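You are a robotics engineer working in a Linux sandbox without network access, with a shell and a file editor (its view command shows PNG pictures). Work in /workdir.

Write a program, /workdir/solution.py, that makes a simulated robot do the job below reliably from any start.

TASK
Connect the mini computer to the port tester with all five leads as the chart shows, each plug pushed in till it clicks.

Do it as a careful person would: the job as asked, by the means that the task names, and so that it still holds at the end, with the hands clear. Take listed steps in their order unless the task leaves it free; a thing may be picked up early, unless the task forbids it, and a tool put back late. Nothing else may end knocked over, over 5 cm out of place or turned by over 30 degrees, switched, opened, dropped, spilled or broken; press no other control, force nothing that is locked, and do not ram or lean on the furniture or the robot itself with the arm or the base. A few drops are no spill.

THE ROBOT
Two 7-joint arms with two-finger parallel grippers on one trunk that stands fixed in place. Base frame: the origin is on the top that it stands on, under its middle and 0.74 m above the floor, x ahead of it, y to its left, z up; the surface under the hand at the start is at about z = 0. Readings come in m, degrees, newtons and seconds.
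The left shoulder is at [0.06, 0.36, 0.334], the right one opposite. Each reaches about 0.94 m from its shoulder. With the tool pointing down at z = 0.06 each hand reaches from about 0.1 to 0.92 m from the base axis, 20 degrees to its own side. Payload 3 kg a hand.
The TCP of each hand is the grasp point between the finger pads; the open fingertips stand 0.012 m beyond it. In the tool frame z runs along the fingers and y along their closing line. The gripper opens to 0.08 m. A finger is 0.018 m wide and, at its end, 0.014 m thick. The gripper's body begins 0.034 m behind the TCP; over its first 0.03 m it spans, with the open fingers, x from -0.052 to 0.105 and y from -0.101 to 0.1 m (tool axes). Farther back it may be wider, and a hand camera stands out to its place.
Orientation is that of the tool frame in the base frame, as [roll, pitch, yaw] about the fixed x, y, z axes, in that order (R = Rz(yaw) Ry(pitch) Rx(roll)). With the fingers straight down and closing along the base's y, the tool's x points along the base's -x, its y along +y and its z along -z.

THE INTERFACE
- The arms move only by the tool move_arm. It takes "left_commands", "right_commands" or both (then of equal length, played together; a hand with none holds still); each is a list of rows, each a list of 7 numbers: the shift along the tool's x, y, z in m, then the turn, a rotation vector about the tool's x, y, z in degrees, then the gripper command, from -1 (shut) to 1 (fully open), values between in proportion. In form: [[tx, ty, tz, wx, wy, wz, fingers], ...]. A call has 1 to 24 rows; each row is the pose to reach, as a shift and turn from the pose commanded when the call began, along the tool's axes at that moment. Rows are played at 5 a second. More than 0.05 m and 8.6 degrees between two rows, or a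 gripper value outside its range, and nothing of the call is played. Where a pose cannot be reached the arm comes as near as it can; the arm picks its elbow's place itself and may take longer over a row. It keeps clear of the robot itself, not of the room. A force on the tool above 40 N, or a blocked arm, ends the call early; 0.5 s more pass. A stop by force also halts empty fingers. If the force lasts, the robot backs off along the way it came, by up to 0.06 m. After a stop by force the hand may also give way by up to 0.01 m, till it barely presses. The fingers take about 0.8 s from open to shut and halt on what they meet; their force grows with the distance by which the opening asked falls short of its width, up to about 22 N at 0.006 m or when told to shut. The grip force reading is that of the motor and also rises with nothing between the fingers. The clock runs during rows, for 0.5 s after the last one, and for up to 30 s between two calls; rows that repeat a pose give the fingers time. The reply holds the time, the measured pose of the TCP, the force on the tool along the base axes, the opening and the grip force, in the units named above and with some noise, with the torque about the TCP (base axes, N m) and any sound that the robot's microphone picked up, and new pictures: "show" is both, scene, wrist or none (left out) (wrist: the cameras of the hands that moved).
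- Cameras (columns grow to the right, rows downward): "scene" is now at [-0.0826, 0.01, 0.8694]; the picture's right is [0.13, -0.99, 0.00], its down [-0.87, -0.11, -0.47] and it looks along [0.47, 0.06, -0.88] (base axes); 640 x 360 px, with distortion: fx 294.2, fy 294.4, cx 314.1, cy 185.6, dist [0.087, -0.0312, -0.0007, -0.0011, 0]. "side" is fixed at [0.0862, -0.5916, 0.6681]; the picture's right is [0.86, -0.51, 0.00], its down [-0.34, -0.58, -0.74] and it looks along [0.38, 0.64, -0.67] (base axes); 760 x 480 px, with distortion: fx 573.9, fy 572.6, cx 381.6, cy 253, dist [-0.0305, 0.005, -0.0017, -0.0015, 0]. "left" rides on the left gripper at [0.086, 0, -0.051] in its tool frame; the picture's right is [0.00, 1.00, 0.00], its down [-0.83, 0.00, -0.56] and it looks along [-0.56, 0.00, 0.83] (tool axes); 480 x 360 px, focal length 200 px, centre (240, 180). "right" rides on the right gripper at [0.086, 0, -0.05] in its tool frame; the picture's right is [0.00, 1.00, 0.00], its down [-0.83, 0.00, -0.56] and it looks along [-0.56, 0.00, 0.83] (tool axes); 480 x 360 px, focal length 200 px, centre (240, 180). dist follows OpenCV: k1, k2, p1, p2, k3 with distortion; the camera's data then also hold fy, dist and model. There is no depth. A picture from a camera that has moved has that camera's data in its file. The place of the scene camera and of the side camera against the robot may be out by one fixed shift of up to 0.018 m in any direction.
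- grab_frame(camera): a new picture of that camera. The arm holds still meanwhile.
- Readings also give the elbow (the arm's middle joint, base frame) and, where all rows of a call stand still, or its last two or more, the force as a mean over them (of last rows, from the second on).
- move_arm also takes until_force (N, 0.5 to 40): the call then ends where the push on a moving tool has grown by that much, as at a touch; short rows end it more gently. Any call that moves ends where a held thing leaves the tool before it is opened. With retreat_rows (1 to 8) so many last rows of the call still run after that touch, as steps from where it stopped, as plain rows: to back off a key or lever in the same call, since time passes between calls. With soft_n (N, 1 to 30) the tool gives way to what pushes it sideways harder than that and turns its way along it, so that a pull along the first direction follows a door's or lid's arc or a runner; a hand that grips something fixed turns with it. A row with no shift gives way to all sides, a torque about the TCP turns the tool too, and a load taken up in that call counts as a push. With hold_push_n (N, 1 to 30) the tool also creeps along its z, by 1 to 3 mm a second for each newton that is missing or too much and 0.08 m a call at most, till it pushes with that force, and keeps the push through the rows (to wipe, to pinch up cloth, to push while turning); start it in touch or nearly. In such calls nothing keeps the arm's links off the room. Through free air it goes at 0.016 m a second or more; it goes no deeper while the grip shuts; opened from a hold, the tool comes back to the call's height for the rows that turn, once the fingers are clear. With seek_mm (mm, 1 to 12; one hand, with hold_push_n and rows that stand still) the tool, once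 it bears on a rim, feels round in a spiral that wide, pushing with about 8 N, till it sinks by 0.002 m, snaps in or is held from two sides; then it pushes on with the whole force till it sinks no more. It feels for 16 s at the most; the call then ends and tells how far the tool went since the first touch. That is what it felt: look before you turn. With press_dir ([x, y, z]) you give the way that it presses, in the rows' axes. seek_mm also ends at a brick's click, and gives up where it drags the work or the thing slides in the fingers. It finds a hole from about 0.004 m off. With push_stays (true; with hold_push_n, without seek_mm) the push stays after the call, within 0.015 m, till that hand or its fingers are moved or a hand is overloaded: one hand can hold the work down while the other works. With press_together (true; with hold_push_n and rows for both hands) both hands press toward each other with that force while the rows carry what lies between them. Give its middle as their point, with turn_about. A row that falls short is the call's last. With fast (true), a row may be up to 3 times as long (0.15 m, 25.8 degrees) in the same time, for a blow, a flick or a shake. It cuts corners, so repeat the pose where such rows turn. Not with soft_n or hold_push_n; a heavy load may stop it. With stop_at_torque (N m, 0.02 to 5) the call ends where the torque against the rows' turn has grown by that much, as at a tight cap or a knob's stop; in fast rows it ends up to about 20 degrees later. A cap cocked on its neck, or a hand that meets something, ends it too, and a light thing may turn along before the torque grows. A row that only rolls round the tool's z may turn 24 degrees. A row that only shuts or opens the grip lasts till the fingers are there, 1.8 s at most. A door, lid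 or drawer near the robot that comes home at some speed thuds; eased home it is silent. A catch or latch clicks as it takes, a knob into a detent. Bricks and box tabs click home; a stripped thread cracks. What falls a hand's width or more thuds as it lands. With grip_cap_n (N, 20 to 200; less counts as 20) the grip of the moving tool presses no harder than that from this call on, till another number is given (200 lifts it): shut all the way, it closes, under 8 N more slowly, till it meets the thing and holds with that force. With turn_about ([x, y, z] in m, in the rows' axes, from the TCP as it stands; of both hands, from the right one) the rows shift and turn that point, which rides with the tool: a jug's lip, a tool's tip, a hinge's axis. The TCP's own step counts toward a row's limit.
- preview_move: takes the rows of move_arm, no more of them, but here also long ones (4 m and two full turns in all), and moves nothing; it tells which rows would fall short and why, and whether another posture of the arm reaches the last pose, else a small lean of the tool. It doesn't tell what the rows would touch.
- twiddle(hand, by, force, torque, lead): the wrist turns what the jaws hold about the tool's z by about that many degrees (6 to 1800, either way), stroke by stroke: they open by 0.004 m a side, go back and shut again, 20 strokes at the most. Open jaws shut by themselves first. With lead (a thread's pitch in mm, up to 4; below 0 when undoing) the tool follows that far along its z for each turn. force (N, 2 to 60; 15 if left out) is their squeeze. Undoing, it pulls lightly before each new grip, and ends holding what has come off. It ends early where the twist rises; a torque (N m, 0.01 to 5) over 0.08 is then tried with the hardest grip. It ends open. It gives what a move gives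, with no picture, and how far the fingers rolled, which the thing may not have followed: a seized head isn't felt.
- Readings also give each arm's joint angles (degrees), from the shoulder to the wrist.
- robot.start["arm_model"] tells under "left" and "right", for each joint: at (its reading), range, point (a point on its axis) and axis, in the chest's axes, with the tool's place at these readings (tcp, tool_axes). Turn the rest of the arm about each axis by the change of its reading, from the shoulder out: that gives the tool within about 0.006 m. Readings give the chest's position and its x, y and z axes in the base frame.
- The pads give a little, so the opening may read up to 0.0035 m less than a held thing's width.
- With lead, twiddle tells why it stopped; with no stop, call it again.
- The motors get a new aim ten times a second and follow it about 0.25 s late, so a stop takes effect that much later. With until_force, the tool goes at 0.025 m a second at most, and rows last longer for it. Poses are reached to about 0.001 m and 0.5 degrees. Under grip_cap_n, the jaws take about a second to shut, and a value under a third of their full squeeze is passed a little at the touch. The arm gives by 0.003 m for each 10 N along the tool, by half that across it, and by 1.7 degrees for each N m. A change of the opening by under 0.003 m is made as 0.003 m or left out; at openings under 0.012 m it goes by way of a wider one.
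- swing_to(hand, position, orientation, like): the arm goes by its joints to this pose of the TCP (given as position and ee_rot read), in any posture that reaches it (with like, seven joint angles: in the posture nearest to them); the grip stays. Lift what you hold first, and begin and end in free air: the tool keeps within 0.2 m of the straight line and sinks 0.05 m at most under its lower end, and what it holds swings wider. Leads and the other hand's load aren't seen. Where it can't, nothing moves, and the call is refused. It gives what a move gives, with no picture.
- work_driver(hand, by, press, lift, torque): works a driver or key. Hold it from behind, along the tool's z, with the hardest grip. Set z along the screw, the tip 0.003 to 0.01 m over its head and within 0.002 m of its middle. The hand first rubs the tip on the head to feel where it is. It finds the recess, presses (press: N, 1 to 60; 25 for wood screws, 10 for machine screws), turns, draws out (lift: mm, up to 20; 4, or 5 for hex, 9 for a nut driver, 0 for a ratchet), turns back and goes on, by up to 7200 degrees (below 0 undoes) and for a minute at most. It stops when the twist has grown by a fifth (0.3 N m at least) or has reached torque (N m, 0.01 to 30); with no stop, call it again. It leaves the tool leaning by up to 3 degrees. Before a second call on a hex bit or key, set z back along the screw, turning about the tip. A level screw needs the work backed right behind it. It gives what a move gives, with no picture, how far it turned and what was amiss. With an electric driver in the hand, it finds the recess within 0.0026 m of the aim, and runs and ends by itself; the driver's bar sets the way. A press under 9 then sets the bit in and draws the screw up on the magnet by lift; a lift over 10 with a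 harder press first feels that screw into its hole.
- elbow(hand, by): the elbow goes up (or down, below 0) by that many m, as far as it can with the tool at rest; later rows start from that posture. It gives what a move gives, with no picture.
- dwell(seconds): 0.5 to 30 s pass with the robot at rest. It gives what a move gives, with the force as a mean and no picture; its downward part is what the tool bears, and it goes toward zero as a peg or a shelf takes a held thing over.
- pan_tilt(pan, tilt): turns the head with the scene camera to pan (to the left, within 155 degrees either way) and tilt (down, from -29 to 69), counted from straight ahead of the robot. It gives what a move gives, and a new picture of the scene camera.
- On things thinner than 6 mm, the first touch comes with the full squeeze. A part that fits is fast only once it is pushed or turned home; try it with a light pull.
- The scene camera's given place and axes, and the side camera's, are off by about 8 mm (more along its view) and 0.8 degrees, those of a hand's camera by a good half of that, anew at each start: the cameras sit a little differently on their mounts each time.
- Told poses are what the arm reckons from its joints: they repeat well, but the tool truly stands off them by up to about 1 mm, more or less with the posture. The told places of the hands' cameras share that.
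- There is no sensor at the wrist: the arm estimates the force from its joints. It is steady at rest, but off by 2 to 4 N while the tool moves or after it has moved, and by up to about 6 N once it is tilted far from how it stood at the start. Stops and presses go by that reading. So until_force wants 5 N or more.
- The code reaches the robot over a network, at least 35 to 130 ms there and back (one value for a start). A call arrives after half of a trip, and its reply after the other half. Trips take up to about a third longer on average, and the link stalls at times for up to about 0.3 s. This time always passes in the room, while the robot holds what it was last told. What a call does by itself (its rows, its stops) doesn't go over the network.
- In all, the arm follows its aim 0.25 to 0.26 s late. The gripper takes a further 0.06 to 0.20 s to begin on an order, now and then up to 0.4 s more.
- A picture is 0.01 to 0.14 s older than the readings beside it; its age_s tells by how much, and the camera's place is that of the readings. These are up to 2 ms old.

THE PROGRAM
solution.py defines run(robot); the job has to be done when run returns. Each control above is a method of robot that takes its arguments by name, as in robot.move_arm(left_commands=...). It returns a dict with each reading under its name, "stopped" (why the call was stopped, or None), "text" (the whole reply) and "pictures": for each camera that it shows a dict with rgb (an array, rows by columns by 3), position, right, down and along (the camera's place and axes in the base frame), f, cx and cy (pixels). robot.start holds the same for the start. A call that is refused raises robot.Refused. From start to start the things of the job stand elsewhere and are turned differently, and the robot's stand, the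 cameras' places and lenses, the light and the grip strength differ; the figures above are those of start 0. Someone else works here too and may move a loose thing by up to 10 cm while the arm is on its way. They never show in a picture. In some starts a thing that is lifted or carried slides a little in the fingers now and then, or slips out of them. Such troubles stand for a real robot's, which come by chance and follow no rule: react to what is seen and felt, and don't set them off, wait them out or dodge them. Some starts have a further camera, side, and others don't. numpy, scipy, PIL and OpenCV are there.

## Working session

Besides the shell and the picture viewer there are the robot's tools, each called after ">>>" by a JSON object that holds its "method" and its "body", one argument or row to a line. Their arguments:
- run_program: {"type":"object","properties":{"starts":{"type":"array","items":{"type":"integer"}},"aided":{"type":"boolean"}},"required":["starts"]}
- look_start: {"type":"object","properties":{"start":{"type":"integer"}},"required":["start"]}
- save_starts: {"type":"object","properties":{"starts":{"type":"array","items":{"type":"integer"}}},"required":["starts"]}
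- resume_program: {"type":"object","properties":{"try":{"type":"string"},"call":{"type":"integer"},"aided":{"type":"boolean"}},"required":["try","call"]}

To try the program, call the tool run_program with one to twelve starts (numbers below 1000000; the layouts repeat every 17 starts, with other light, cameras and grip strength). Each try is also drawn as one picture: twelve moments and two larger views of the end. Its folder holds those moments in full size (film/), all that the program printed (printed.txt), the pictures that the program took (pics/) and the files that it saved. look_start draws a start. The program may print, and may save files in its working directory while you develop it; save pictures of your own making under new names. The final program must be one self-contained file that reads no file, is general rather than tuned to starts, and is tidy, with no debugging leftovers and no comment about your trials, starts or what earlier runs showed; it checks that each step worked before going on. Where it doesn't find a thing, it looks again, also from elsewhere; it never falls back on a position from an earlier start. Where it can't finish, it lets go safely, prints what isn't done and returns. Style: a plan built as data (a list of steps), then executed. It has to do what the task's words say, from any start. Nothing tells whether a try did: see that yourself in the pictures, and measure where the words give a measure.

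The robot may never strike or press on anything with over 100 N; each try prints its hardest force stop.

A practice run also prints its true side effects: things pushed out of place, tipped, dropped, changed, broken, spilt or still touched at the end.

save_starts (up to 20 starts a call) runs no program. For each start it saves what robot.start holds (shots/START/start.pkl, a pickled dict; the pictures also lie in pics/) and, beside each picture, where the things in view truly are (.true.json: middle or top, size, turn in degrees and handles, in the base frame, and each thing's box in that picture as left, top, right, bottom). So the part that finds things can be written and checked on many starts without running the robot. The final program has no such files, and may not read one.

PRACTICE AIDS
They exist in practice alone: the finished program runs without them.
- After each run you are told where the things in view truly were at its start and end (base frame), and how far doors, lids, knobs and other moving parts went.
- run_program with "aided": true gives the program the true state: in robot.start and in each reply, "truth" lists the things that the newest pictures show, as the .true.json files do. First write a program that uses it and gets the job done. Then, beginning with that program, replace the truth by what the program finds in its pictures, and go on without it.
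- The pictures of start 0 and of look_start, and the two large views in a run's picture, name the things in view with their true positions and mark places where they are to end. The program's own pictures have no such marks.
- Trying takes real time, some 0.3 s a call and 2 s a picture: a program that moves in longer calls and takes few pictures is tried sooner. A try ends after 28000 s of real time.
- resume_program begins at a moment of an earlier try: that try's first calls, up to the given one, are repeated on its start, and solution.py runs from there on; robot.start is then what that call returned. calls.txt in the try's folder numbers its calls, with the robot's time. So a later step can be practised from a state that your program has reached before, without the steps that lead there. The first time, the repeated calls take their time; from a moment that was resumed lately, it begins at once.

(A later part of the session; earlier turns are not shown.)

>>> {"method": "run_program", "body": {
  "starts": [116,108,118,103,105,110,102,104,111,114,115,112],
  "aided": true
}}

```text
start 116: the program ran to its end; ended at 1410 s after 717 calls; force stops 0; side effects: none; picture: runs/016_start116/film.png
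truly, at the start (base frame, m): black lead middle [0.331, -0.063, 0.004]; black plug middle [0.303, 0.186, 0.008], turned 1.0 degrees; black plug middle [0.379, -0.31, 0.006], turned -171.0 degrees; blue lead middle [0.311, 0.151, 0.004]; blue plug middle [0.262, 0.407, 0.007], turned 10.0 degrees; blue plug middle [0.36, -0.104, 0.007], turned -171.0 degrees; white lead middle [0.341, 0.108, 0.003]; white plug middle [0.376, 0.369, 0.006], turned -7.0 degrees; white plug middle [0.311, -0.153, 0.006], turned -177.0 degrees; red lead middle [0.346, -0.07, 0.003]; red plug middle [0.341, 0.181, 0.005], turned 6.0 degrees; red plug middle [0.344, -0.322, 0.005], turned 180.0 degrees; green lead middle [0.281, 0.001, 0.002]; green plug middle [0.338, 0.255, 0.005], turned -12.0 degrees; green plug middle [0.221, -0.253, 0.005], turned 167.0 degrees; wiring chart middle [0.602, 0.02, 0.158], turned -90.0 degrees
truly, at the end (base frame, m): black lead middle [0.259, 0.09, 0.013]; black plug middle [0.376, 0.234, 0.029], turned -90.0 degrees; black plug middle [0.377, -0.026, 0.03], turned -90.0 degrees; blue lead middle [0.263, 0.058, 0.014]; blue plug middle [0.38, 0.198, 0.03], turned -90.0 degrees; blue plug middle [0.381, -0.098, 0.03], turned -90.0 degrees; white lead middle [0.271, 0.1, 0.013]; white plug middle [0.376, 0.162, 0.03], turned -90.0 degrees; white plug middle [0.376, 0.01, 0.03], turned -90.0 degrees; red lead middle [0.261, -0.021, 0.012]; red plug middle [0.377, 0.126, 0.03], turned -90.0 degrees; red plug middle [0.378, -0.134, 0.03], turned -90.0 degrees; green lead middle [0.242, 0.006, 0.013]; green plug middle [0.38, 0.09, 0.03], turned -90.0 degrees; green plug middle [0.38, -0.062, 0.03], turned -90.0 degrees
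None 0.96 0.98 0.98 0.98 0.92
#0 c39 blue>t [361. -98.] h-79 s1.29 sweep 0.040 
#1 c60 green>c [335. 249.] h78 s1.29 sweep 0.019 
#2 c80 red>c [332. 150.] h70 s1.25 sweep 0.014 
#3 c100 blue>t [ 286. -104.] h-56 s1.29 connect 0.023 
Trying again, as the fingers came down on something.
  look c108 c lid 0.94 None 0.98 0.99 0.99 0.98 0.96
  look c110 t lid 0.97 None 0.99 0.99 0.99 0.99 0.98
#4 c116 blue>t [ 286. -104.] h-56 s1.29 sweep 0.022 
#5 c136 white>c [360. 316.] h57 s1.24 shift 0.003 
#6 c155 blue>t [ 267. -110.] h-34 s1.28 sweep 0.020 
#7 c177 blue>t [ 267. -110.] h-35 s1.28 connect 0.002 
#8 c199 green>c [255. 236.] h62 s1.31 shift 0.004 
#9 c217 green>c [314. 146.] h-10 s1.29 connect 0.000 
#10 c235 blue>c [240. 312.] h69 s1.22 tow 0.008 
#11 c254 red>c [265. 144.] h51 s1.21 shift 0.005 
#12 c269 blue>c [227. 240.] h70 s1.20 shift 0.004 
#13 c285 black>c [238. 127.] h34 s0.87 shift 0.004 
#14 c302 black>c [272.  51.] h-2 s0.89 shift 0.005 
#15 c323 black>c [281.  30.] h-12 s0.95 connect 0.000 
#16 c345 black>t [ 279. -163.] h-57 s0.96 shift 0.003 
#17 c361 black>t [ 298. -145.] h-37 s0.96 connect 0.000 
#18 c377 blue>c [217. 304.] h97 s1.24 tow 0.009 
#19 c397 blue>c [231. 300.] h100 s1.22 tow 0.012 
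#20 c416 blue>c [266. 274.] h81 s1.21 tow 0.025 
#21 c439 white>t [ 204. -162.] h-89 s1.27 connect 0.000 
#22 c462 red>c [199. 187.] h92 s1.28 connect 0.000 
#23 c482 white>c [331. 339.] h71 s1.24 shift 0.005 
#24 c500 red>t [ 324. -273.] h-63 s1.28 connect 0.000 
#25 c522 white>c [312. 354.] h74 s1.25 connect 0.000 
#26 c543 blue>c [257. 189.] h56 s1.28 shift 0.005 
#27 c561 blue>c [214. 213.] h84 s1.28 connect 0.000 
#28 c579 green>t [ 217. -250.] h-54 s1.21 tow 0.008 
#29 c604 green>t [ 170. -189.] h-57 s1.27 connect 0.000 
again c625 red>t [ 0.5 -0.4 -0.2] [-3.6, 0.5, -0.7] 0
again c635 white>t [ 0.2  0.1 -0.2] [-5.2, 2.3, 1.3] 0
again c645 black>t [ 0.   0.4 -0.1] [-2.9, 1.1, 0.7] 0
again c655 blue>t [ 0.3 -0.3 -0.1] [-3.6, -1.0, -0.3] 0
again c668 blue>c [ 0.3  0.3 -0.6] [-4.6, -2.7, 2.4] 0
again c678 white>c [ 0.  -0.2 -0.3] [-3.8, -3.0, 2.7] 0
again c688 red>c [ 1.8 -0.2 -1. ] [-5.1, -1.0, 2.2] 0
again c698 black>c [ 0.6 -0.2  0.2] [-2.4, -2.7, 0.1] 0
again c708 green>c [ 1.1  0.2 -0.3] [-4.5, -2.6, 2.6] 0
  look c713 c lid 0.92 None 0.51 0.69 0.00 0.55 0.47
  look c715 t lid 0.98 None 0.53 0.64 0.00 0.53 0.41
All five leads are connected.
real 2439 s {'swing_to': (39, 100), 'move_arm': (534, 2145), 'elbow': (44, 42), 'grab_frame': (100, 94)}

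start 108: the program ran to its end; ended at 1319 s after 664 calls; force stops 0; side effects: none; picture: runs/016_start108/film.png
truly, at the start (base frame, m): black lead middle [0.388, 0.051, 0.002]; black plug middle [0.334, 0.297, 0.006], turned 12.0 degrees; black plug middle [0.439, -0.195, 0.006], turned -168.0 degrees; blue lead middle [0.246, 0.092, 0.002]; blue plug middle [0.224, 0.352, 0.007], turned 5.0 degrees; blue plug middle [0.266, -0.169, 0.007], turned -175.0 degrees; white lead middle [0.402, 0.153, 0.003]; white plug middle [0.393, 0.416, 0.006], turned 2.0 degrees; white plug middle [0.408, -0.111, 0.006], turned -177.0 degrees; red lead middle [0.207, 0.023, 0.002]; red plug middle [0.195, 0.275, 0.005], turned 2.0 degrees; red plug middle [0.217, -0.229, 0.005], turned -178.0 degrees; green lead middle [0.276, 0.185, 0.002]; green plug middle [0.272, 0.446, 0.005], turned 0.0 degrees; green plug middle [0.276, -0.076, 0.005], turned -180.0 degrees; port tester middle [0.491, 0.038, 0.039], turned -90.0 degrees
truly, at the end (base frame, m): black lead middle [0.338, 0.216, 0.011]; black plug middle [0.427, 0.334, 0.03], turned -91.0 degrees; black plug middle [0.427, 0.074, 0.03], turned -90.0 degrees; blue lead middle [0.31, 0.152, 0.012]; blue plug middle [0.431, 0.298, 0.03], turned -90.0 degrees; blue plug middle [0.431, 0.002, 0.03], turned -90.0 degrees; white lead middle [0.344, 0.139, 0.015]; white plug middle [0.426, 0.262, 0.03], turned -90.0 degrees; white plug middle [0.426, 0.11, 0.03], turned -90.0 degrees; red lead middle [0.306, 0.095, 0.014]; red plug middle [0.428, 0.226, 0.03], turned -90.0 degrees; red plug middle [0.427, -0.034, 0.03], turned -90.0 degrees; green lead middle [0.296, 0.127, 0.013]; green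 plug middle [0.43, 0.19, 0.03], turned -90.0 degrees; green plug middle [0.43, 0.038, 0.03], turned -90.0 degrees
 black>t [321. -74.] h-119 s0.96 connect 0.000 
#7 c183 green>t [273. -68.] h-89 s1.29 shift 0.004 
#8 c203 green>t [309. -42.] h-64 s1.28 connect 0.000 
#9 c222 blue>c [222. 343.] h95 s1.25 tow 0.019 
#10 c243 blue>c [213. 234.] h83 s1.28 sweep 0.015 
#11 c261 blue>c [213. 235.] h86 s1.28 connect 0.021 
Trying again, as the fingers came down on something.
  look c270 c lid 0.89 None 0.52 0.98 0.00 0.98 0.96
  look c272 t lid 0.94 None 0.53 0.99 0.98 0.99 0.41
#12 c278 blue>c [213. 236.] h87 s1.28 connect 0.028 
Trying again, as the fingers came down on something.
  look c287 c lid 0.94 None 0.50 0.98 0.00 0.98 0.96
  look c289 t lid 0.91 None 0.52 0.98 0.98 0.99 0.40
#13 c293 red>c [193. 269.] h92 s1.22 sweep 0.025 
#14 c314 red>c [219. 267.] h115 s1.26 sweep 0.016 
Trying again, as the lead resists.
  look c328 c lid 0.89 (array([2., 1., 0.]), np.float64(0.0)) 0.51 0.98 0.00 0.98 0.96
The computer has moved.
  look c330 t lid 0.92 None 0.53 0.99 0.98 0.99 0.45
#15 c334 red>c [216. 260.] h118 s1.16 connect 0.021 
Trying again, as the fingers came down on something.
  look c346 c lid 0.94 None 0.51 0.99 0.00 0.99 0.96
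  look c348 t lid 0.95 None 0.53 0.99 0.98 0.99 0.42
#16 c352 red>c [216. 262.] h118 s1.16 sweep 0.036 
#17 c366 red>c [265. 287.] h92 s1.15 tow 0.016 
#18 c388 red>c [242. 194.] h82 s1.28 connect 0.002 
#19 c410 white>t [ 359. -141.] h-99 s1.25 connect 0.000 
#20 c430 green>c [272. 462.] h91 s1.25 tow 0.008 
#21 c451 green>c [290. 421.] h82 s1.28 connect 0.000 
#22 c468 blue>t [ 267. -266.] h-95 s1.20 shift 0.003 
#23 c488 blue>c [221. 225.] h78 s1.27 shift 0.004 
#24 c506 blue>c [198. 219.] h107 s1.28 connect 0.004 
#25 c528 blue>t [ 261. -138.] h-87 s1.28 connect 0.000 
#26 c549 red>t [ 210. -176.] h-98 s1.27 connect 0.000 
again c570 blue>t [-0.1 -0.4  0. ] [-4.4, -2.4, 0.8] 0
again c581 white>t [-0.5 -1.   0.3] [-3.8, -1.3, -0.8] 0
again c592 green>t [ 0.3 -1.2  0.4] [-4.3, -2.4, -1.4] 0
again c602 black>t [ 0.4 -0.6  0.3] [-3.5, -2.5, 0.3] 0
again c615 blue>c [0.4 0.8 0.1] [-3.3, -0.1, 0.3] 0
again c625 green>c [0.  0.4 0.2] [-2.0, 1.3, 0.3] 0
again c635 red>c [0.  0.1 0. ] [-2.7, -1.6, 0.2] 0
again c645 black>c [ 0.1 -0.1  0. ] [-2.3, -3.6, 0.8] 0
again c655 white>c [0.1 0.  0.1] [-2.3, -2.0, 0.3] 0
  look c660 c lid 0.97 None 0.51 0.70 0.00 0.56 0.45
  look c662 t lid 0.98 None 0.52 0.54 0.00 0.47 0.40
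All five leads are connected.
real 1903 s {'swing_to': (33, 101), 'move_arm': (482, 1605), 'elbow': (53, 52), 'grab_frame': (96, 88)}

start 118: the program ran to its end; ended at 943 s after 462 calls; force stops 0; side effects: none; picture: runs/016_start118/film.png
truly, at the start (base frame, m): black lead middle [0.343, -0.036, 0.002]; black plug middle [0.351, 0.215, 0.006], turned -2.0 degrees; black plug middle [0.333, -0.288, 0.006], turned 178.0 degrees; blue lead middle [0.221, 0.061, 0.003]; blue plug middle [0.224, 0.318, 0.007], turned -11.0 degrees; blue plug middle [0.146, -0.173, 0.007], turned 140.0 degrees; white lead middle [0.382, 0.058, 0.002]; white plug middle [0.364, 0.321, 0.006], turned 4.0 degrees; white plug middle [0.398, -0.205, 0.006], turned -176.0 degrees; red lead middle [0.19, -0.069, 0.002]; red plug middle [0.136, 0.177, 0.005], turned 12.0 degrees; red plug middle [0.243, -0.316, 0.005], turned -168.0 degrees; green lead middle [0.296, 0.085, 0.002]; green plug middle [0.287, 0.346, 0.005], turned 2.0 degrees; green plug middle [0.302, -0.176, 0.005], turned -178.0 degrees; port tester middle [0.491, -0.062, 0.039], turned -90.0 degrees
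truly, at the end (base frame, m): black lead middle [0.314, 0.086, 0.011]; black plug middle [0.427, 0.234, 0.03], turned -90.0 degrees; black plug middle [0.427, -0.026, 0.03], turned -90.0 degrees; blue lead middle [0.312, 0.062, 0.014]; blue plug middle [0.43, 0.198, 0.03], turned -90.0 degrees; blue plug middle [0.431, -0.098, 0.03], turned -90.0 degrees; white lead middle [0.324, 0.055, 0.013]; white plug middle [0.426, 0.162, 0.03], turned -90.0 degrees; white plug middle [0.426, 0.01, 0.03], turned -90.0 degrees; red lead middle [0.312, -0.021, 0.013]; red plug middle [0.427, 0.126, 0.03], turned -90.0 degrees; red plug middle [0.428, -0.134, 0.03], turned -90.0 degrees; green lead middle [0.311, 0.051, 0.011]; green plug middle [0.43, 0.09, 0.03], turned -90.0 degrees; green plug middle [0.43, -0.062, 0.03], turned -90.0 degrees
  look c13 c lid 0.98 None 0.98 0.99 0.99 0.99 0.97
  look c15 t lid 1.00 None 0.99 0.99 0.99 0.99 0.97
  look c28 c lid 0.98 None 0.97 0.98 0.99 0.98 0.96
  look c30 t lid 0.99 None 0.96 0.98 0.98 0.98 0.93
#0 c40 white>t [ 398. -201.] h-85 s1.27 shift 0.003 
#1 c59 white>c [369. 275.] h91 s1.26 sweep 0.014 
#2 c77 white>c [340. 250.] h43 s1.24 connect 0.000 
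#3 c97 green>t [ 302. -170.] h-88 s1.28 connect 0.000 
#4 c119 black>c [286. 206.] h81 s0.88 shift 0.002 
#5 c140 black>c [315. 194.] h67 s0.94 connect 0.000 
#6 c162 black>t [ 324. -201.] h-82 s0.95 connect 0.000 
#7 c180 blue>c [221. 313.] h79 s1.24 tow 0.008 
#8 c201 blue>c [231. 243.] h92 s1.28 connect 0.000 
#9 c222 blue>t [ 140. -192.] h-126 s1.28 connect 0.000 
#10 c244 red>c [138. 174.] h102 s1.27 connect 0.000 
#11 c265 white>t [ 395. -228.] h-68 s1.25 sweep 0.005 
#12 c283 white>t [ 353. -240.] h-82 s1.28 connect 0.000 
#13 c307 green>c [287. 344.] h82 s1.29 connect 0.000 
#14 c325 red>t [ 241. -282.] h-88 s1.23 sweep 0.005 
#15 c346 red>t [ 296. -277.] h-83 s1.29 connect 0.000 
again c366 white>t [ 0.   0.2 -0.3] [-2.7, 2.9, 0.0] 0
again c377 blue>t [ 0.2 -0.1 -0.3] [-2.9, -0.5, -1.0] 0
again c387 black>t [ 0.1  0.  -0.1] [-2.8, -0.1, -0.2] 0
again c397 green>t [ 0.1 -0.4 -0.1] [-1.2, -0.4, -0.4] 0
again c410 green>c [ 0.  -0.1 -0.2] [-4.1, 0.2, -0.7] 0
again c420 red>c [ 0.3 -0.3  0.1] [-2.4, -1.1, -0.6] 0
again c430 blue>c [ 0.3  0.6 -0.5] [-4.3, 2.3, 0.5] 0
again c440 black>c [ 0.1  0.2 -0.1] [-3.6, -3.3, 1.1] 0
again c453 white>c [ 0.2 -0.1 -0.2] [-4.0, -0.1, -0.1] 0
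  look c458 c lid 0.93 None 0.52 0.67 0.00 0.52 0.45
  look c460 t lid 0.91 None 0.56 0.68 0.00 0.54 0.39
All five leads are connected.
real 1540 s {'swing_to': (30, 80), 'move_arm': (344, 1330), 'elbow': (28, 28), 'grab_frame': (60, 62)}

start 103: the program ran to its end; ended at 1547 s after 769 calls; force stops 1, the hardest at 40 N; side effects: none; picture: runs/016_start103/film.png
truly, at the start (base frame, m): black lead middle [0.28, -0.074, 0.002]; black plug middle [0.275, 0.177, 0.006], turned 1.0 degrees; black plug middle [0.283, -0.326, 0.006], turned -179.0 degrees; blue lead middle [0.223, -0.111, 0.003]; blue plug middle [0.233, 0.148, 0.007], turned -2.0 degrees; blue plug middle [0.183, -0.369, 0.007], turned 174.0 degrees; white lead middle [0.357, -0.001, 0.002]; white plug middle [0.382, 0.262, 0.006], turned -6.0 degrees; white plug middle [0.33, -0.263, 0.006], turned 174.0 degrees; red lead middle [0.204, -0.093, 0.002]; red plug middle [0.154, 0.153, 0.005], turned 7.0 degrees; red plug middle [0.246, -0.339, 0.005], turned -176.0 degrees; green lead middle [0.328, 0.069, 0.002]; green plug middle [0.353, 0.328, 0.005], turned -6.0 degrees; green plug middle [0.3, -0.191, 0.005], turned 174.0 degrees; port tester middle [0.441, -0.112, 0.039], turned -90.0 degrees
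truly, at the end (base frame, m): black lead middle [0.255, 0.048, 0.015]; black plug middle [0.377, 0.184, 0.03], turned -90.0 degrees; black plug middle [0.377, -0.076, 0.03], turned -90.0 degrees; blue lead middle [0.262, -0.008, 0.013]; blue plug middle [0.381, 0.148, 0.03], turned -90.0 degrees; blue plug middle [0.38, -0.148, 0.03], turned -90.0 degrees; white lead middle [0.319, -0.004, 0.016]; white plug middle [0.376, 0.112, 0.03], turned -90.0 degrees; white plug middle [0.376, -0.04, 0.03], turned -90.0 degrees; red lead middle [0.256, -0.057, 0.014]; red plug middle [0.378, 0.076, 0.03], turned -90.0 degrees; red plug middle [0.377, -0.184, 0.03], turned -90.0 degrees; green lead middle [0.269, 0.02, 0.015]; green plug middle [0.38, 0.04, 0.03], turned -90.0 degrees; green plug middle [0.38, -0.112, 0.03], turned -90.0 degrees
99 0.95
  look c113 t lid 0.97 None 0.97 0.99 0.98 0.98 0.94
#4 c121 white>c [360. 259.] h91 s1.25 sweep 0.048 
Trying again, as the fingers came down on something.
  look c131 c lid 0.92 None 0.95 0.99 0.99 0.99 0.94
  look c134 t lid 0.98 None 0.97 0.99 0.98 0.99 0.94
#5 c143 white>c [359. 259.] h90 s1.24 shift 0.004 
#6 c161 white>t [ 332. -226.] h-90 s1.26 sweep 0.021 
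#7 c182 white>t [ 266. -227.] h-94 s1.27 shift 0.004 
#8 c199 green>t [ 262. -154.] h-109 s1.28 shift 0.003 
#9 c218 black>c [262. 171.] h93 s0.92 shift 0.003 
#10 c236 blue>c [233. 142.] h92 s1.14 shift 0.003 
#11 c253 blue>c [204. 127.] h126 s1.04 shift 0.005 
#12 c268 black>t [ 270. -263.] h-83 s1.05 shift 0.004 
#13 c289 blue>c [214.  93.] h146 s1.27 sweep 0.007 
#14 c308 blue>c [201.  82.] h152 s1.27 connect 0.000 
#15 c331 green>t [ 170. -163.] h-127 s1.26 connect 0.000 
#16 c352 white>c [266. 223.] h98 s1.26 shift 0.004 
#17 c370 white>c [241. 212.] h114 s1.24 connect 0.000 
#18 c391 red>c [152. 150.] h94 s1.26 shift 0.002 
#19 c409 red>c [158. 169.] h87 s1.27 connect 0.000 
#20 c428 black>c [164. 114.] h99 s0.91 connect 0.000 
#21 c450 black>t [ 279. -244.] h-79 s0.99 connect 0.000 
#22 c471 white>t [ 324. -320.] h-91 s1.25 connect 0.000 
#23 c492 green>c [319. 317.] h74 s1.29 connect 0.000 
#24 c510 red>t [ 247. -317.] h-82 s1.18 sweep 0.007 
#25 c530 red>t [ 326. -298.] h-55 s1.27 shift 0.003 
#26 c547 red>t [ 309. -325.] h-67 s1.27 connect 0.000 
#27 c565 blue>t [ 198. -286.] h-91 s1.22 tow 0.008 
#28 c584 blue>t [ 228. -242.] h-81 s1.21 shift 0.003 
#29 c600 blue>t [ 222. -248.] h-85 s1.21 sweep 0.008 
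#30 c615 blue>t [ 241. -258.] h-76 s1.20 tow 0.009 
#31 c638 blue>t [ 256. -214.] h-68 s1.28 shift 0.005 
#32 c656 blue>t [ 230. -211.] h-79 s1.28 connect 0.000 
again c675 red>t [ 0.4 -0.9  0.1] [-4.3, 0.4, 1.0] 0
again c686 white>t [ 0.3 -0.3  0.1] [-2.6, 0.9, 1.7] 0
again c697 black>t [ 0.  -0.3 -0.1] [-2.7, 1.3, 1.2] 0
again c707 green>t [-0.1 -0.3 -0.4] [-3.1, 2.8, 0.2] 0
again c720 green>c [ 0.2  0.2 -0.1] [-2.9, 0.7, -0.4] 0
again c730 black>c [0.2 0.4 0.2] [-3.0, 2.8, -0.1] 0
again c740 red>c [0.2 0.  0. ] [-2.5, 0.6, -0.3] 0
again c750 white>c [ 0.1 -0.1  0. ] [-2.7, 0.3, -0.3] 0
again c760 blue>c [0.3 0.5 0.1] [-3.6, 1.4, -0.2] 0
  look c765 c lid 0.93 None 0.48 0.60 0.00 0.48 0.43
  look c767 t lid 0.95 None 0.47 0.56 0.00 0.45 0.34
All five leads are connected.
real 2450 s {'swing_to': (34, 100), 'move_arm': (568, 2117), 'elbow': (54, 55), 'grab_frame': (113, 113)}

start 105: the program ran to its end; ended at 1090 s after 542 calls; force stops 0; side effects: none; picture: runs/016_start105/film.png
truly, at the start (base frame, m): black lead middle [0.398, 0.157, 0.004]; black plug middle [0.462, 0.393, 0.006], turned -9.0 degrees; black plug middle [0.345, -0.084, 0.006], turned 163.0 degrees; blue lead middle [0.18, 0.027, 0.002]; blue plug middle [0.164, 0.288, 0.007], turned 3.0 degrees; blue plug middle [0.194, -0.234, 0.007], turned -177.0 degrees; white lead middle [0.405, 0.042, 0.002]; white plug middle [0.382, 0.305, 0.006], turned 1.0 degrees; white plug middle [0.417, -0.222, 0.006], turned -175.0 degrees; red lead middle [0.283, -0.027, 0.002]; red plug middle [0.251, 0.223, 0.005], turned 7.0 degrees; red plug middle [0.311, -0.278, 0.005], turned -173.0 degrees; green lead middle [0.362, 0.158, 0.002]; green plug middle [0.329, 0.414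, 0.005], turned 8.0 degrees; green plug middle [0.398, -0.096, 0.005], turned 179.0 degrees; wiring chart middle [0.664, 0.021, 0.158], turned -89.0 degrees
truly, at the end (base frame, m): black lead middle [0.337, 0.099, 0.011]; black plug middle [0.427, 0.234, 0.03], turned -91.0 degrees; black plug middle [0.427, -0.026, 0.03], turned -90.0 degrees; blue lead middle [0.31, 0.053, 0.014]; blue plug middle [0.43, 0.198, 0.03], turned -90.0 degrees; blue plug middle [0.431, -0.098, 0.03], turned -90.0 degrees; white lead middle [0.326, 0.04, 0.016]; white plug middle [0.426, 0.162, 0.03], turned -90.0 degrees; white plug middle [0.426, 0.01, 0.03], turned -90.0 degrees; red lead middle [0.306, -0.005, 0.013]; red plug middle [0.427, 0.126, 0.03], turned -90.0 degrees; red plug middle [0.428, -0.134, 0.03], turned -90.0 degrees; green lead middle [0.328, 0.062, 0.016]; green plug middle [0.43, 0.09, 0.03], turned -90.0 degrees; green plug middle [0.43, -0.062, 0.03], turned -90.0 degrees
  look c12 c lid 0.98 None 0.98 0.98 0.98 0.98 0.92
  look c14 t lid 0.99 None 0.97 0.98 0.98 0.98 0.96
  look c28 c lid 0.98 None 0.95 0.96 0.98 0.98 0.87
  look c30 t lid 0.99 None 0.96 0.97 0.97 0.97 0.94
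#0 c40 white>t [ 418. -219.] h-85 s1.26 shift 0.007 other
#1 c60 white>c [386. 270.] h90 s1.27 sweep 0.018 
#2 c81 green>t [394. -87.] h-69 s1.28 sweep 0.016 
#3 c101 green>t [ 348. -102.] h-36 s1.30 shift 0.003 
#4 c117 green>t [ 382. -101.] h-22 s1.30 shift 0.006 
#5 c136 green>t [ 374. -103.] h-14 s1.29 connect 0.000 
#6 c157 white>c [328. 233.] h72 s1.26 shift 0.005 
#7 c176 white>c [373. 170.] h11 s1.28 connect 0.000 
#8 c196 red>c [254. 220.] h94 s1.28 connect 0.000 
#9 c217 black>t [ 292. -118.] h-81 s0.91 shift 0.003 
#10 c235 black>t [ 239. -125.] h-103 s0.98 connect 0.000 
#11 c253 blue>c [164. 282.] h94 s1.22 tow 0.008 
Trying again, as the lead resists.
  look c271 c lid 0.94 None 0.96 0.95 0.00 0.47 0.85
  look c274 t lid 0.98 None 0.53 0.97 0.96 0.97 0.43
#12 c280 blue>c [151. 264.] h108 s1.21 tow 0.009 
#13 c299 blue>c [158. 212.] h111 s1.28 connect 0.000 
#14 c321 blue>t [ 200. -219.] h-97 s1.28 connect 0.000 
#15 c343 black>c [429. 361.] h75 s0.97 connect 0.000 
#16 c365 white>t [ 395. -258.] h-58 s1.26 shift 0.005 
#17 c383 white>t [ 376. -261.] h-79 s1.26 connect 0.000 
#18 c406 green>c [327. 359.] h79 s1.30 connect 0.000 
#19 c427 red>t [ 313. -280.] h-74 s1.26 connect 0.000 
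again c447 white>t [-0.2 -0.2 -0.4] [-2.9, 1.4, 0.1] 0
again c457 blue>t [ 0.2 -0.2 -0.2] [-2.7, 0.4, 0.8] 0
again c467 black>t [0.1 0.1 0.1] [-3.0, 0.7, -0.1] 0
again c477 green>t [0.2 0.1 0.1] [-2.8, 1.5, -0.1] 0
again c490 green>c [ 0.1  0.2 -0.2] [-0.7, 2.7, -2.4] 0
again c500 black>c [0.1 0.4 0.1] [-3.2, 2.0, -1.8] 0
again c510 blue>c [-0.2  0.1 -0.2] [-4.2, 1.6, -2.0] 0
again c520 red>c [ 0.2  0.1 -0.3] [-4.4, 0.6, -2.3] 0
again c530 white>c [0.3 0.2 0.1] [-3.9, 1.2, -0.7] 0
  look c538 c lid 0.94 None 0.52 0.66 0.00 0.44 0.45
  look c540 t lid 0.92 None 0.52 0.00 0.00 0.46 0.42
All five leads are connected.
real 1714 s {'swing_to': (29, 79), 'move_arm': (399, 1471), 'elbow': (40, 40), 'grab_frame': (74, 77)}

start 110: the program ran to its end; ended at 990 s after 481 calls; force stops 0; side effects: none; picture: runs/016_start110/film.png
truly, at the start (base frame, m): black lead middle [0.326, 0.041, 0.002]; black plug middle [0.319, 0.292, 0.006], turned 1.0 degrees; black plug middle [0.33, -0.211, 0.006], turned -179.0 degrees; blue lead middle [0.365, -0.061, 0.003]; blue plug middle [0.401, 0.191, 0.007], turned 3.0 degrees; blue plug middle [0.319, -0.314, 0.007], turned 170.0 degrees; white lead middle [0.403, -0.054, 0.002]; white plug middle [0.373, 0.207, 0.006], turned 0.0 degrees; white plug middle [0.435, -0.316, 0.006], turned -172.0 degrees; red lead middle [0.263, -0.018, 0.002]; red plug middle [0.261, 0.235, 0.005], turned 0.0 degrees; red plug middle [0.264, -0.27, 0.005], turned -180.0 degrees; green lead middle [0.357, 0.119, 0.002]; green plug middle [0.333, 0.378, 0.005], turned 6.0 degrees; green plug middle [0.383, -0.14, 0.005], turned -179.0 degrees; port tester middle [0.491, -0.062, 0.039], turned -90.0 degrees
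truly, at the end (base frame, m): black lead middle [0.307, 0.099, 0.012]; black plug middle [0.427, 0.234, 0.03], turned -90.0 degrees; black plug middle [0.427, -0.026, 0.03], turned -90.0 degrees; blue lead middle [0.352, 0.047, 0.013]; blue plug middle [0.43, 0.198, 0.03], turned -90.0 degrees; blue plug middle [0.431, -0.098, 0.03], turned -90.0 degrees; white lead middle [0.358, 0.025, 0.012]; white plug middle [0.426, 0.162, 0.03], turned -90.0 degrees; white plug middle [0.426, 0.01, 0.03], turned -90.0 degrees; red lead middle [0.307, -0.009, 0.012]; red plug middle [0.427, 0.126, 0.029], turned -90.0 degrees; red plug middle [0.428, -0.134, 0.03], turned -90.0 degrees; green lead middle [0.302, 0.037, 0.014]; green plug middle [0.43, 0.09, 0.03], turned -90.0 degrees; green plug middle [0.43, -0.062, 0.03], turned -90.0 degrees
  look c13 c lid 0.99 None 0.98 0.99 0.99 0.99 0.97
  look c16 t lid 0.99 None 0.99 0.99 0.99 0.99 0.97
  look c29 c lid 0.98 None 0.97 0.99 0.99 0.99 0.97
  look c31 t lid 1.00 None 0.98 0.98 0.98 0.99 0.96
#0 c39 blue>c [401. 186.] h92 s1.28 sweep 0.025 
#1 c62 green>t [ 382. -135.] h-78 s1.27 sweep 0.018 
#2 c83 black>t [ 324. -204.] h-62 s0.95 shift 0.004 
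#3 c101 green>t [ 320. -147.] h-48 s1.30 shift 0.003 
#4 c117 green>t [ 359. -124.] h-27 s1.29 connect 0.000 
#5 c137 blue>c [319. 133.] h66 s1.28 shift 0.003 
#6 c155 blue>c [345. 103.] h33 s1.27 connect 0.000 
#7 c173 white>c [314. 171.] h73 s1.25 shift 0.004 
#8 c189 black>c [310. 273.] h78 s0.93 shift 0.004 
#9 c207 black>c [365. 262.] h30 s0.92 connect 0.000 
#10 c226 red>c [260. 232.] h89 s1.28 connect 0.000 
#11 c248 black>t [ 224. -172.] h-100 s1.03 connect 0.000 
#12 c269 white>c [207. 178.] h127 s1.25 connect 0.000 
#13 c291 white>t [ 412. -268.] h-61 s1.26 connect 0.000 
#14 c314 green>c [333. 343.] h78 s1.27 connect 0.000 
#15 c336 blue>t [ 295. -230.] h-94 s1.28 connect 0.000 
#16 c353 red>t [ 262. -263.] h-87 s1.20 shift 0.003 
#17 c369 red>t [ 288. -260.] h-79 s1.27 connect 0.000 
again c389 blue>t [ 0.3 -0.4 -0.1] [-1.5, -3.4, 1.4] 0
again c399 white>t [ 0.3  0.1 -0.4] [-1.7, 0.5, 0.6] 0
again c409 black>t [ 0.3 -0.3 -0.2] [-4.2, -0.6, 1.6] 0
again c419 green>t [ 0.  -0.4 -0.2] [-4.7, -0.9, 2.6] 0
again c432 green>c [ 0.3  0.3 -0.4] [-3.2, 0.3, 0.0] 0
again c442 white>c [ 0.1 -0.1 -0.2] [-2.4, 0.5, 0.6] 0
again c452 red>c [ 1.   0.  -1.2] [-3.3, -1.2, -0.4] 0
again c462 black>c [ 0.8  0.1 -0.5] [-2.5, 0.3, -2.1] 0
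again c472 blue>c [ 0.1  0.4 -0.2] [-1.8, 2.8, 1.3] 0
  look c477 c lid 0.92 None 0.48 0.52 0.00 0.44 0.46
  look c479 t lid 0.91 None 0.52 0.53 0.00 0.46 0.39
All five leads are connected.
real 1734 s {'swing_to': (22, 61), 'move_arm': (363, 1529), 'elbow': (29, 30), 'grab_frame': (67, 71)}

start 102: the program ran to its end; ended at 2137 s after 1100 calls; force stops 0; side effects: test usb lead a is still touched; picture: runs/016_start102/film.png
truly, at the start (base frame, m): black lead middle [0.362, 0.062, 0.004]; black plug middle [0.394, 0.296, 0.007], turned 14.0 degrees; black plug middle [0.334, -0.181, 0.006], turned -177.0 degrees; blue lead middle [0.265, 0.176, 0.003]; blue plug middle [0.322, 0.432, 0.007], turned -13.0 degrees; blue plug middle [0.207, -0.078, 0.007], turned 169.0 degrees; white lead middle [0.347, 0.109, 0.004]; white plug middle [0.337, 0.365, 0.006], turned 6.0 degrees; white plug middle [0.407, -0.141, 0.007], turned -160.0 degrees; red lead middle [0.369, -0.009, 0.005]; red plug middle [0.401, 0.218, 0.009], turned -57.0 degrees; red plug middle [0.382, -0.259, 0.005], turned 176.0 degrees; green lead middle [0.255, -0.02, 0.002]; green plug middle [0.204, 0.236, 0.005], turned 10.0 degrees; green plug middle [0.303, -0.277, 0.005], turned -169.0 degrees; wiring chart middle [0.663, -0.004, 0.158], turned -90.0 degrees
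truly, at the end (base frame, m): black lead middle [0.308, 0.097, 0.012]; black plug middle [0.427, 0.234, 0.03], turned -90.0 degrees; black plug middle [0.427, -0.026, 0.03], turned -90.0 degrees; blue lead middle [0.319, 0.033, 0.013]; blue plug middle [0.43, 0.198, 0.03], turned -90.0 degrees; blue plug middle [0.43, -0.098, 0.03], turned -90.0 degrees; white lead middle [0.295, 0.066, 0.011]; white plug middle [0.426, 0.162, 0.03], turned -90.0 degrees; white plug middle [0.426, 0.01, 0.03], turned -90.0 degrees; red lead middle [0.35, 0.0, 0.01]; red plug middle [0.428, 0.126, 0.03], turned -90.0 degrees; red plug middle [0.427, -0.134, 0.03], turned -90.0 degrees; green lead middle [0.291, 0.012, 0.015]; green plug middle [0.43, 0.09, 0.03], turned -90.0 degrees; green plug middle [0.43, -0.062, 0.03], turned -90.0 degrees; mini computer middle [0.492, 0.162, 0.028], turned -90.0 degrees
in, as the plug stood on its edge.
  look c654 c lid 0.90 None 0.50 0.67 0.00 0.98 0.45
  look c658 t lid 0.93 None 0.54 0.63 0.00 0.98 0.41
#26 c680 red>t [ 354. -236.] h-75 s0.78 shift 0.002 
Trying again, as the plug stood on its edge.
  look c695 c lid 0.93 None 0.55 0.71 0.00 0.98 0.43
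  look c699 t lid 0.96 None 0.57 0.67 0.00 0.98 0.45
#27 c718 red>t [ 365. -256.] h-77 s0.80 connect 0.000 
Trying again, as the plug stood on its edge.
  look c733 c lid 0.90 None 0.53 0.70 0.00 0.98 0.42
  look c736 t lid 0.98 None 0.57 0.67 0.00 0.98 0.46
#28 c756 red>t [ 380. -253.] h-73 s0.82 connect 0.002 
Trying again, as the plug stood on its edge.
  look c771 c lid 0.92 None 0.54 0.70 0.00 0.98 0.38
  look c774 t lid 0.97 None 0.57 0.70 0.00 0.98 0.46
#29 c794 red>t [ 395. -251.] h-70 s0.81 connect 0.004 
Trying again, as the plug stood on its edge.
  look c809 c lid 0.91 None 0.55 0.72 0.00 0.97 0.42
  look c812 t lid 0.98 None 0.57 0.70 0.00 0.98 0.48
#30 c836 red>c [251. 228.] h103 s0.82 shift 0.004 
Trying again, as the plug stood on its edge.
  look c851 c lid 0.95 None 0.50 0.65 0.00 0.98 0.47
  look c854 t lid 0.94 None 0.54 0.63 0.00 0.98 0.41
#31 c878 red>c [220. 224.] h122 s0.83 connect 0.006 
Trying again, as the plug stood on its edge.
  look c893 c lid 0.92 None 0.50 0.66 0.00 0.98 0.44
  look c897 t lid 0.92 None 0.53 0.66 0.00 0.98 0.40
#32 c910 red>c [200. 212.] h132 s0.79 shift 0.006 
Trying again, as the plug stood on its edge.
  look c926 c lid 0.88 None 0.50 0.65 0.00 0.98 0.44
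  look c928 t lid 0.93 None 0.53 0.66 0.00 0.98 0.42
#33 c942 red>c [178. 189.] h147 s0.82 tow 0.007 
#34 c963 red>c [202. 171.] h152 s1.26 connect 0.008 
#35 c984 red>t [ 413. -246.] h-67 s1.27 shift 0.004 
#36 c1001 red>t [ 386. -252.] h-84 s1.28 shift 0.006 
#37 c1019 red>t [ 371. -257.] h-90 s1.27 shift 0.008 
#38 c1037 red>t [ 373. -274.] h-90 s1.28 connect 0.006 
again c1057 green>t [ 0.2  0.3 -0.3] [-3.4, -0.1, 1.0] 0
again c1067 blue>t [-0.1 -0.3 -0.1] [-3.0, -1.7, 0.5] 0
again c1077 black>t [ 0.2  0.2 -0.1] [-4.9, 0.5, 0.9] 0
again c1087 white>t [ 0.2  0.8 -0.4] [-3.7, 1.4, 0.3] 0
again c1100 red>c [ 0.6 -0.1 -1. ] [-3.2, -1.5, 2.4] 0
BUDGET [('black', 'computer'), ('black', 'tester'), ('blue', 'computer'), ('blue', 'tester'), ('green', 'computer'), ('green', 'tester'), ('red', 'computer'), ('red', 'tester'), ('white', 'computer'), ('white', 'tester')]
real 3079 s {'swing_to': (43, 117), 'move_arm': (711, 2480), 'elbow': (136, 139), 'grab_frame': (210, 189)}

start 104: the program ran to its end; ended at 1228 s after 579 calls; force stops 2, the hardest at 40 N; side effects: none; picture: runs/016_start104/film.png
truly, at the start (base frame, m): black lead middle [0.318, -0.094, 0.003]; black plug middle [0.344, 0.147, 0.007], turned 7.0 degrees; black plug middle [0.302, -0.34, 0.006], turned -170.0 degrees; blue lead middle [0.241, -0.151, 0.002]; blue plug middle [0.219, 0.11, 0.007], turned 5.0 degrees; blue plug middle [0.263, -0.412, 0.007], turned -174.0 degrees; white lead middle [0.402, -0.07, 0.002]; white plug middle [0.389, 0.193, 0.006], turned 3.0 degrees; white plug middle [0.413, -0.334, 0.006], turned -177.0 degrees; red lead middle [0.265, -0.054, 0.002]; red plug middle [0.262, 0.199, 0.005], turned 0.0 degrees; red plug middle [0.267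, -0.306, 0.005], turned -180.0 degrees; green lead middle [0.336, 0.064, 0.005]; green plug middle [0.399, 0.318, 0.005], turned -63.0 degrees; green plug middle [0.28, -0.191, 0.005], turned -116.0 degrees; wiring chart middle [0.661, -0.05, 0.158], turned -90.0 degrees
truly, at the end (base frame, m): black lead middle [0.327, 0.004, 0.012]; black plug middle [0.427, 0.133, 0.03], turned -90.0 degrees; black plug middle [0.427, -0.126, 0.03], turned -90.0 degrees; blue lead middle [0.309, -0.05, 0.014]; blue plug middle [0.43, 0.097, 0.03], turned -90.0 degrees; blue plug middle [0.431, -0.198, 0.03], turned -90.0 degrees; white lead middle [0.389, 0.039, 0.016]; white plug middle [0.426, 0.06, 0.03], turned -89.0 degrees; white plug middle [0.426, -0.09, 0.03], turned -90.0 degrees; red lead middle [0.306, -0.102, 0.012]; red plug middle [0.427, 0.025, 0.03], turned -90.0 degrees; red plug middle [0.427, -0.234, 0.029], turned -90.0 degrees; green lead middle [0.32, -0.033, 0.02]; green plug middle [0.43, -0.011, 0.03], turned 100.0 degrees; green plug middle [0.43, -0.162, 0.03], turned 63.0 degrees
 0.95
  look c14 t lid 0.99 None 0.97 0.99 0.98 0.99 0.94
  look c27 c lid 0.98 None 0.97 0.99 0.99 0.99 0.96
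  look c29 t lid 0.99 None 0.96 0.98 0.98 0.97 0.91
#0 c37 white>c [389. 188.] h92 s1.27 shift 0.003 
#1 c56 white>t [ 411. -293.] h-84 s1.25 sweep 0.032 
Trying again, as the lead resists.
  look c70 c lid 0.93 None 0.98 0.99 0.99 0.99 0.95
  look c72 t lid 0.96 None 0.98 0.99 0.98 0.98 0.96
#2 c81 white>t [ 373. -291.] h-99 s1.24 shift 0.002 
#3 c97 white>t [ 350. -306.] h-107 s1.25 connect 0.000 
#4 c118 green>t [ 281. -184.] h-95 s1.29 shift 0.003 
#5 c139 black>c [346. 146.] h91 s0.83 shift 0.003 
#6 c157 black>c [310. 169.] h103 s0.89 connect 0.000 
#7 c179 black>t [ 300. -291.] h-88 s0.90 connect 0.000 
#8 c197 red>t [ 267. -301.] h-89 s1.18 tow 0.010 
#9 c219 red>t [ 327. -204.] h-90 s1.26 connect 0.000 
#10 c241 red>c [257. 185.] h83 s1.28 connect 0.000 
#11 c262 blue>c [218. 103.] h88 s1.27 connect 0.000 
Trying again, as the plug did not click in.
  look c309 c lid 0.95 (array([-5.9, -2.2,  0. ]), np.float64(2.0)) 0.53 0.98 0.99 0.56 0.92
The computer has moved.
  look c313 t lid 0.98 None 0.53 0.98 0.00 0.50 0.94
#12 c320 blue>t [ 257. -317.] h-95 s1.22 sweep 0.006 
#13 c341 blue>t [ 317. -311.] h-78 s1.27 connect 0.000 
#14 c359 green>t [ 195. -210.] h-110 s1.26 connect 0.000 
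#15 c381 blue>c [164. 150.] h81 s1.27 connect 0.002 
#16 c402 green>c [386. 258.] h57 s1.22 connect 0.000 
#17 c427 white>c [293. 295.] h135 s1.26 connect 0.000 
again c447 green>c [ 1.8 -0.4 -0.4] [-3.2, 0.0, 1.5] 0
again c457 blue>c [ 4.5  0.2 -0.6] [-3.5, -0.6, -1.0] 0
again c467 blue>c [ 7.   0.7 -0.9] [-3.4, 0.7, 0.5] 0
again c477 blue>c [ 5.2  0.3 -0.6] [-4.6, -0.7, -0.6] 0
again c487 blue>c [ 4.3  0.9 -0.4] [-2.9, 2.6, -0.8] 0
again c497 blue>c [ 4.2  0.5 -0.9] [-4.2, -0.3, -1.0] 0
again c507 red>c [ 3.2  0.5 -1.2] [-0.9, 0.5, 0.2] 0
again c517 black>c [ 3.6  0.1 -0.6] [-4.0, -0.9, -0.2] 0
again c530 green>t [ 1.2  0.  -0.5] [-3.1, 0.5, 0.2] 0
again c540 blue>t [ 0.4 -0.2 -0.2] [-2.6, -0.4, 0.2] 0
again c550 red>t [ 2.  -0.7 -1.5] [-2.8, 1.3, -1.2] 0
again c560 black>t [ 0.9  0.2 -0.3] [-2.2, -1.5, -0.9] 0
again c570 white>t [ 0.9  0.  -0.6] [-4.6, 1.0, 0.7] 0
  look c575 c lid 0.93 (array([7. , 0.8, 0. ]), np.float64(-2.0)) 0.50 0.54 0.00 0.00 0.42
The computer has moved.
  look c577 t lid 0.95 None 0.58 0.00 0.00 0.00 0.45
All five leads are connected.
real 2222 s {'swing_to': (21, 66), 'move_arm': (444, 1995), 'elbow': (44, 46), 'grab_frame': (70, 78)}

start 111: the program ran to its end; ended at 1089 s after 545 calls; force stops 0; side effects: none; picture: runs/016_start111/film.png
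truly, at the start (base frame, m): black lead middle [0.327, -0.001, 0.003]; black plug middle [0.321, 0.251, 0.006], turned 6.0 degrees; black plug middle [0.326, -0.253, 0.006], turned -180.0 degrees; blue lead middle [0.3, 0.133, 0.002]; blue plug middle [0.361, 0.386, 0.007], turned -9.0 degrees; blue plug middle [0.233, -0.119, 0.007], turned 167.0 degrees; white lead middle [0.404, 0.127, 0.002]; white plug middle [0.435, 0.388, 0.006], turned -7.0 degrees; white plug middle [0.37, -0.135, 0.006], turned 173.0 degrees; red lead middle [0.211, -0.018, 0.002]; red plug middle [0.196, 0.234, 0.005], turned 4.0 degrees; red plug middle [0.229, -0.27, 0.005], turned -176.0 degrees; green lead middle [0.257, 0.057, 0.003]; green plug middle [0.257, 0.315, 0.005], turned -4.0 degrees; green plug middle [0.272, -0.201, 0.005], turned 177.0 degrees; port tester middle [0.491, -0.062, 0.039], turned -90.0 degrees
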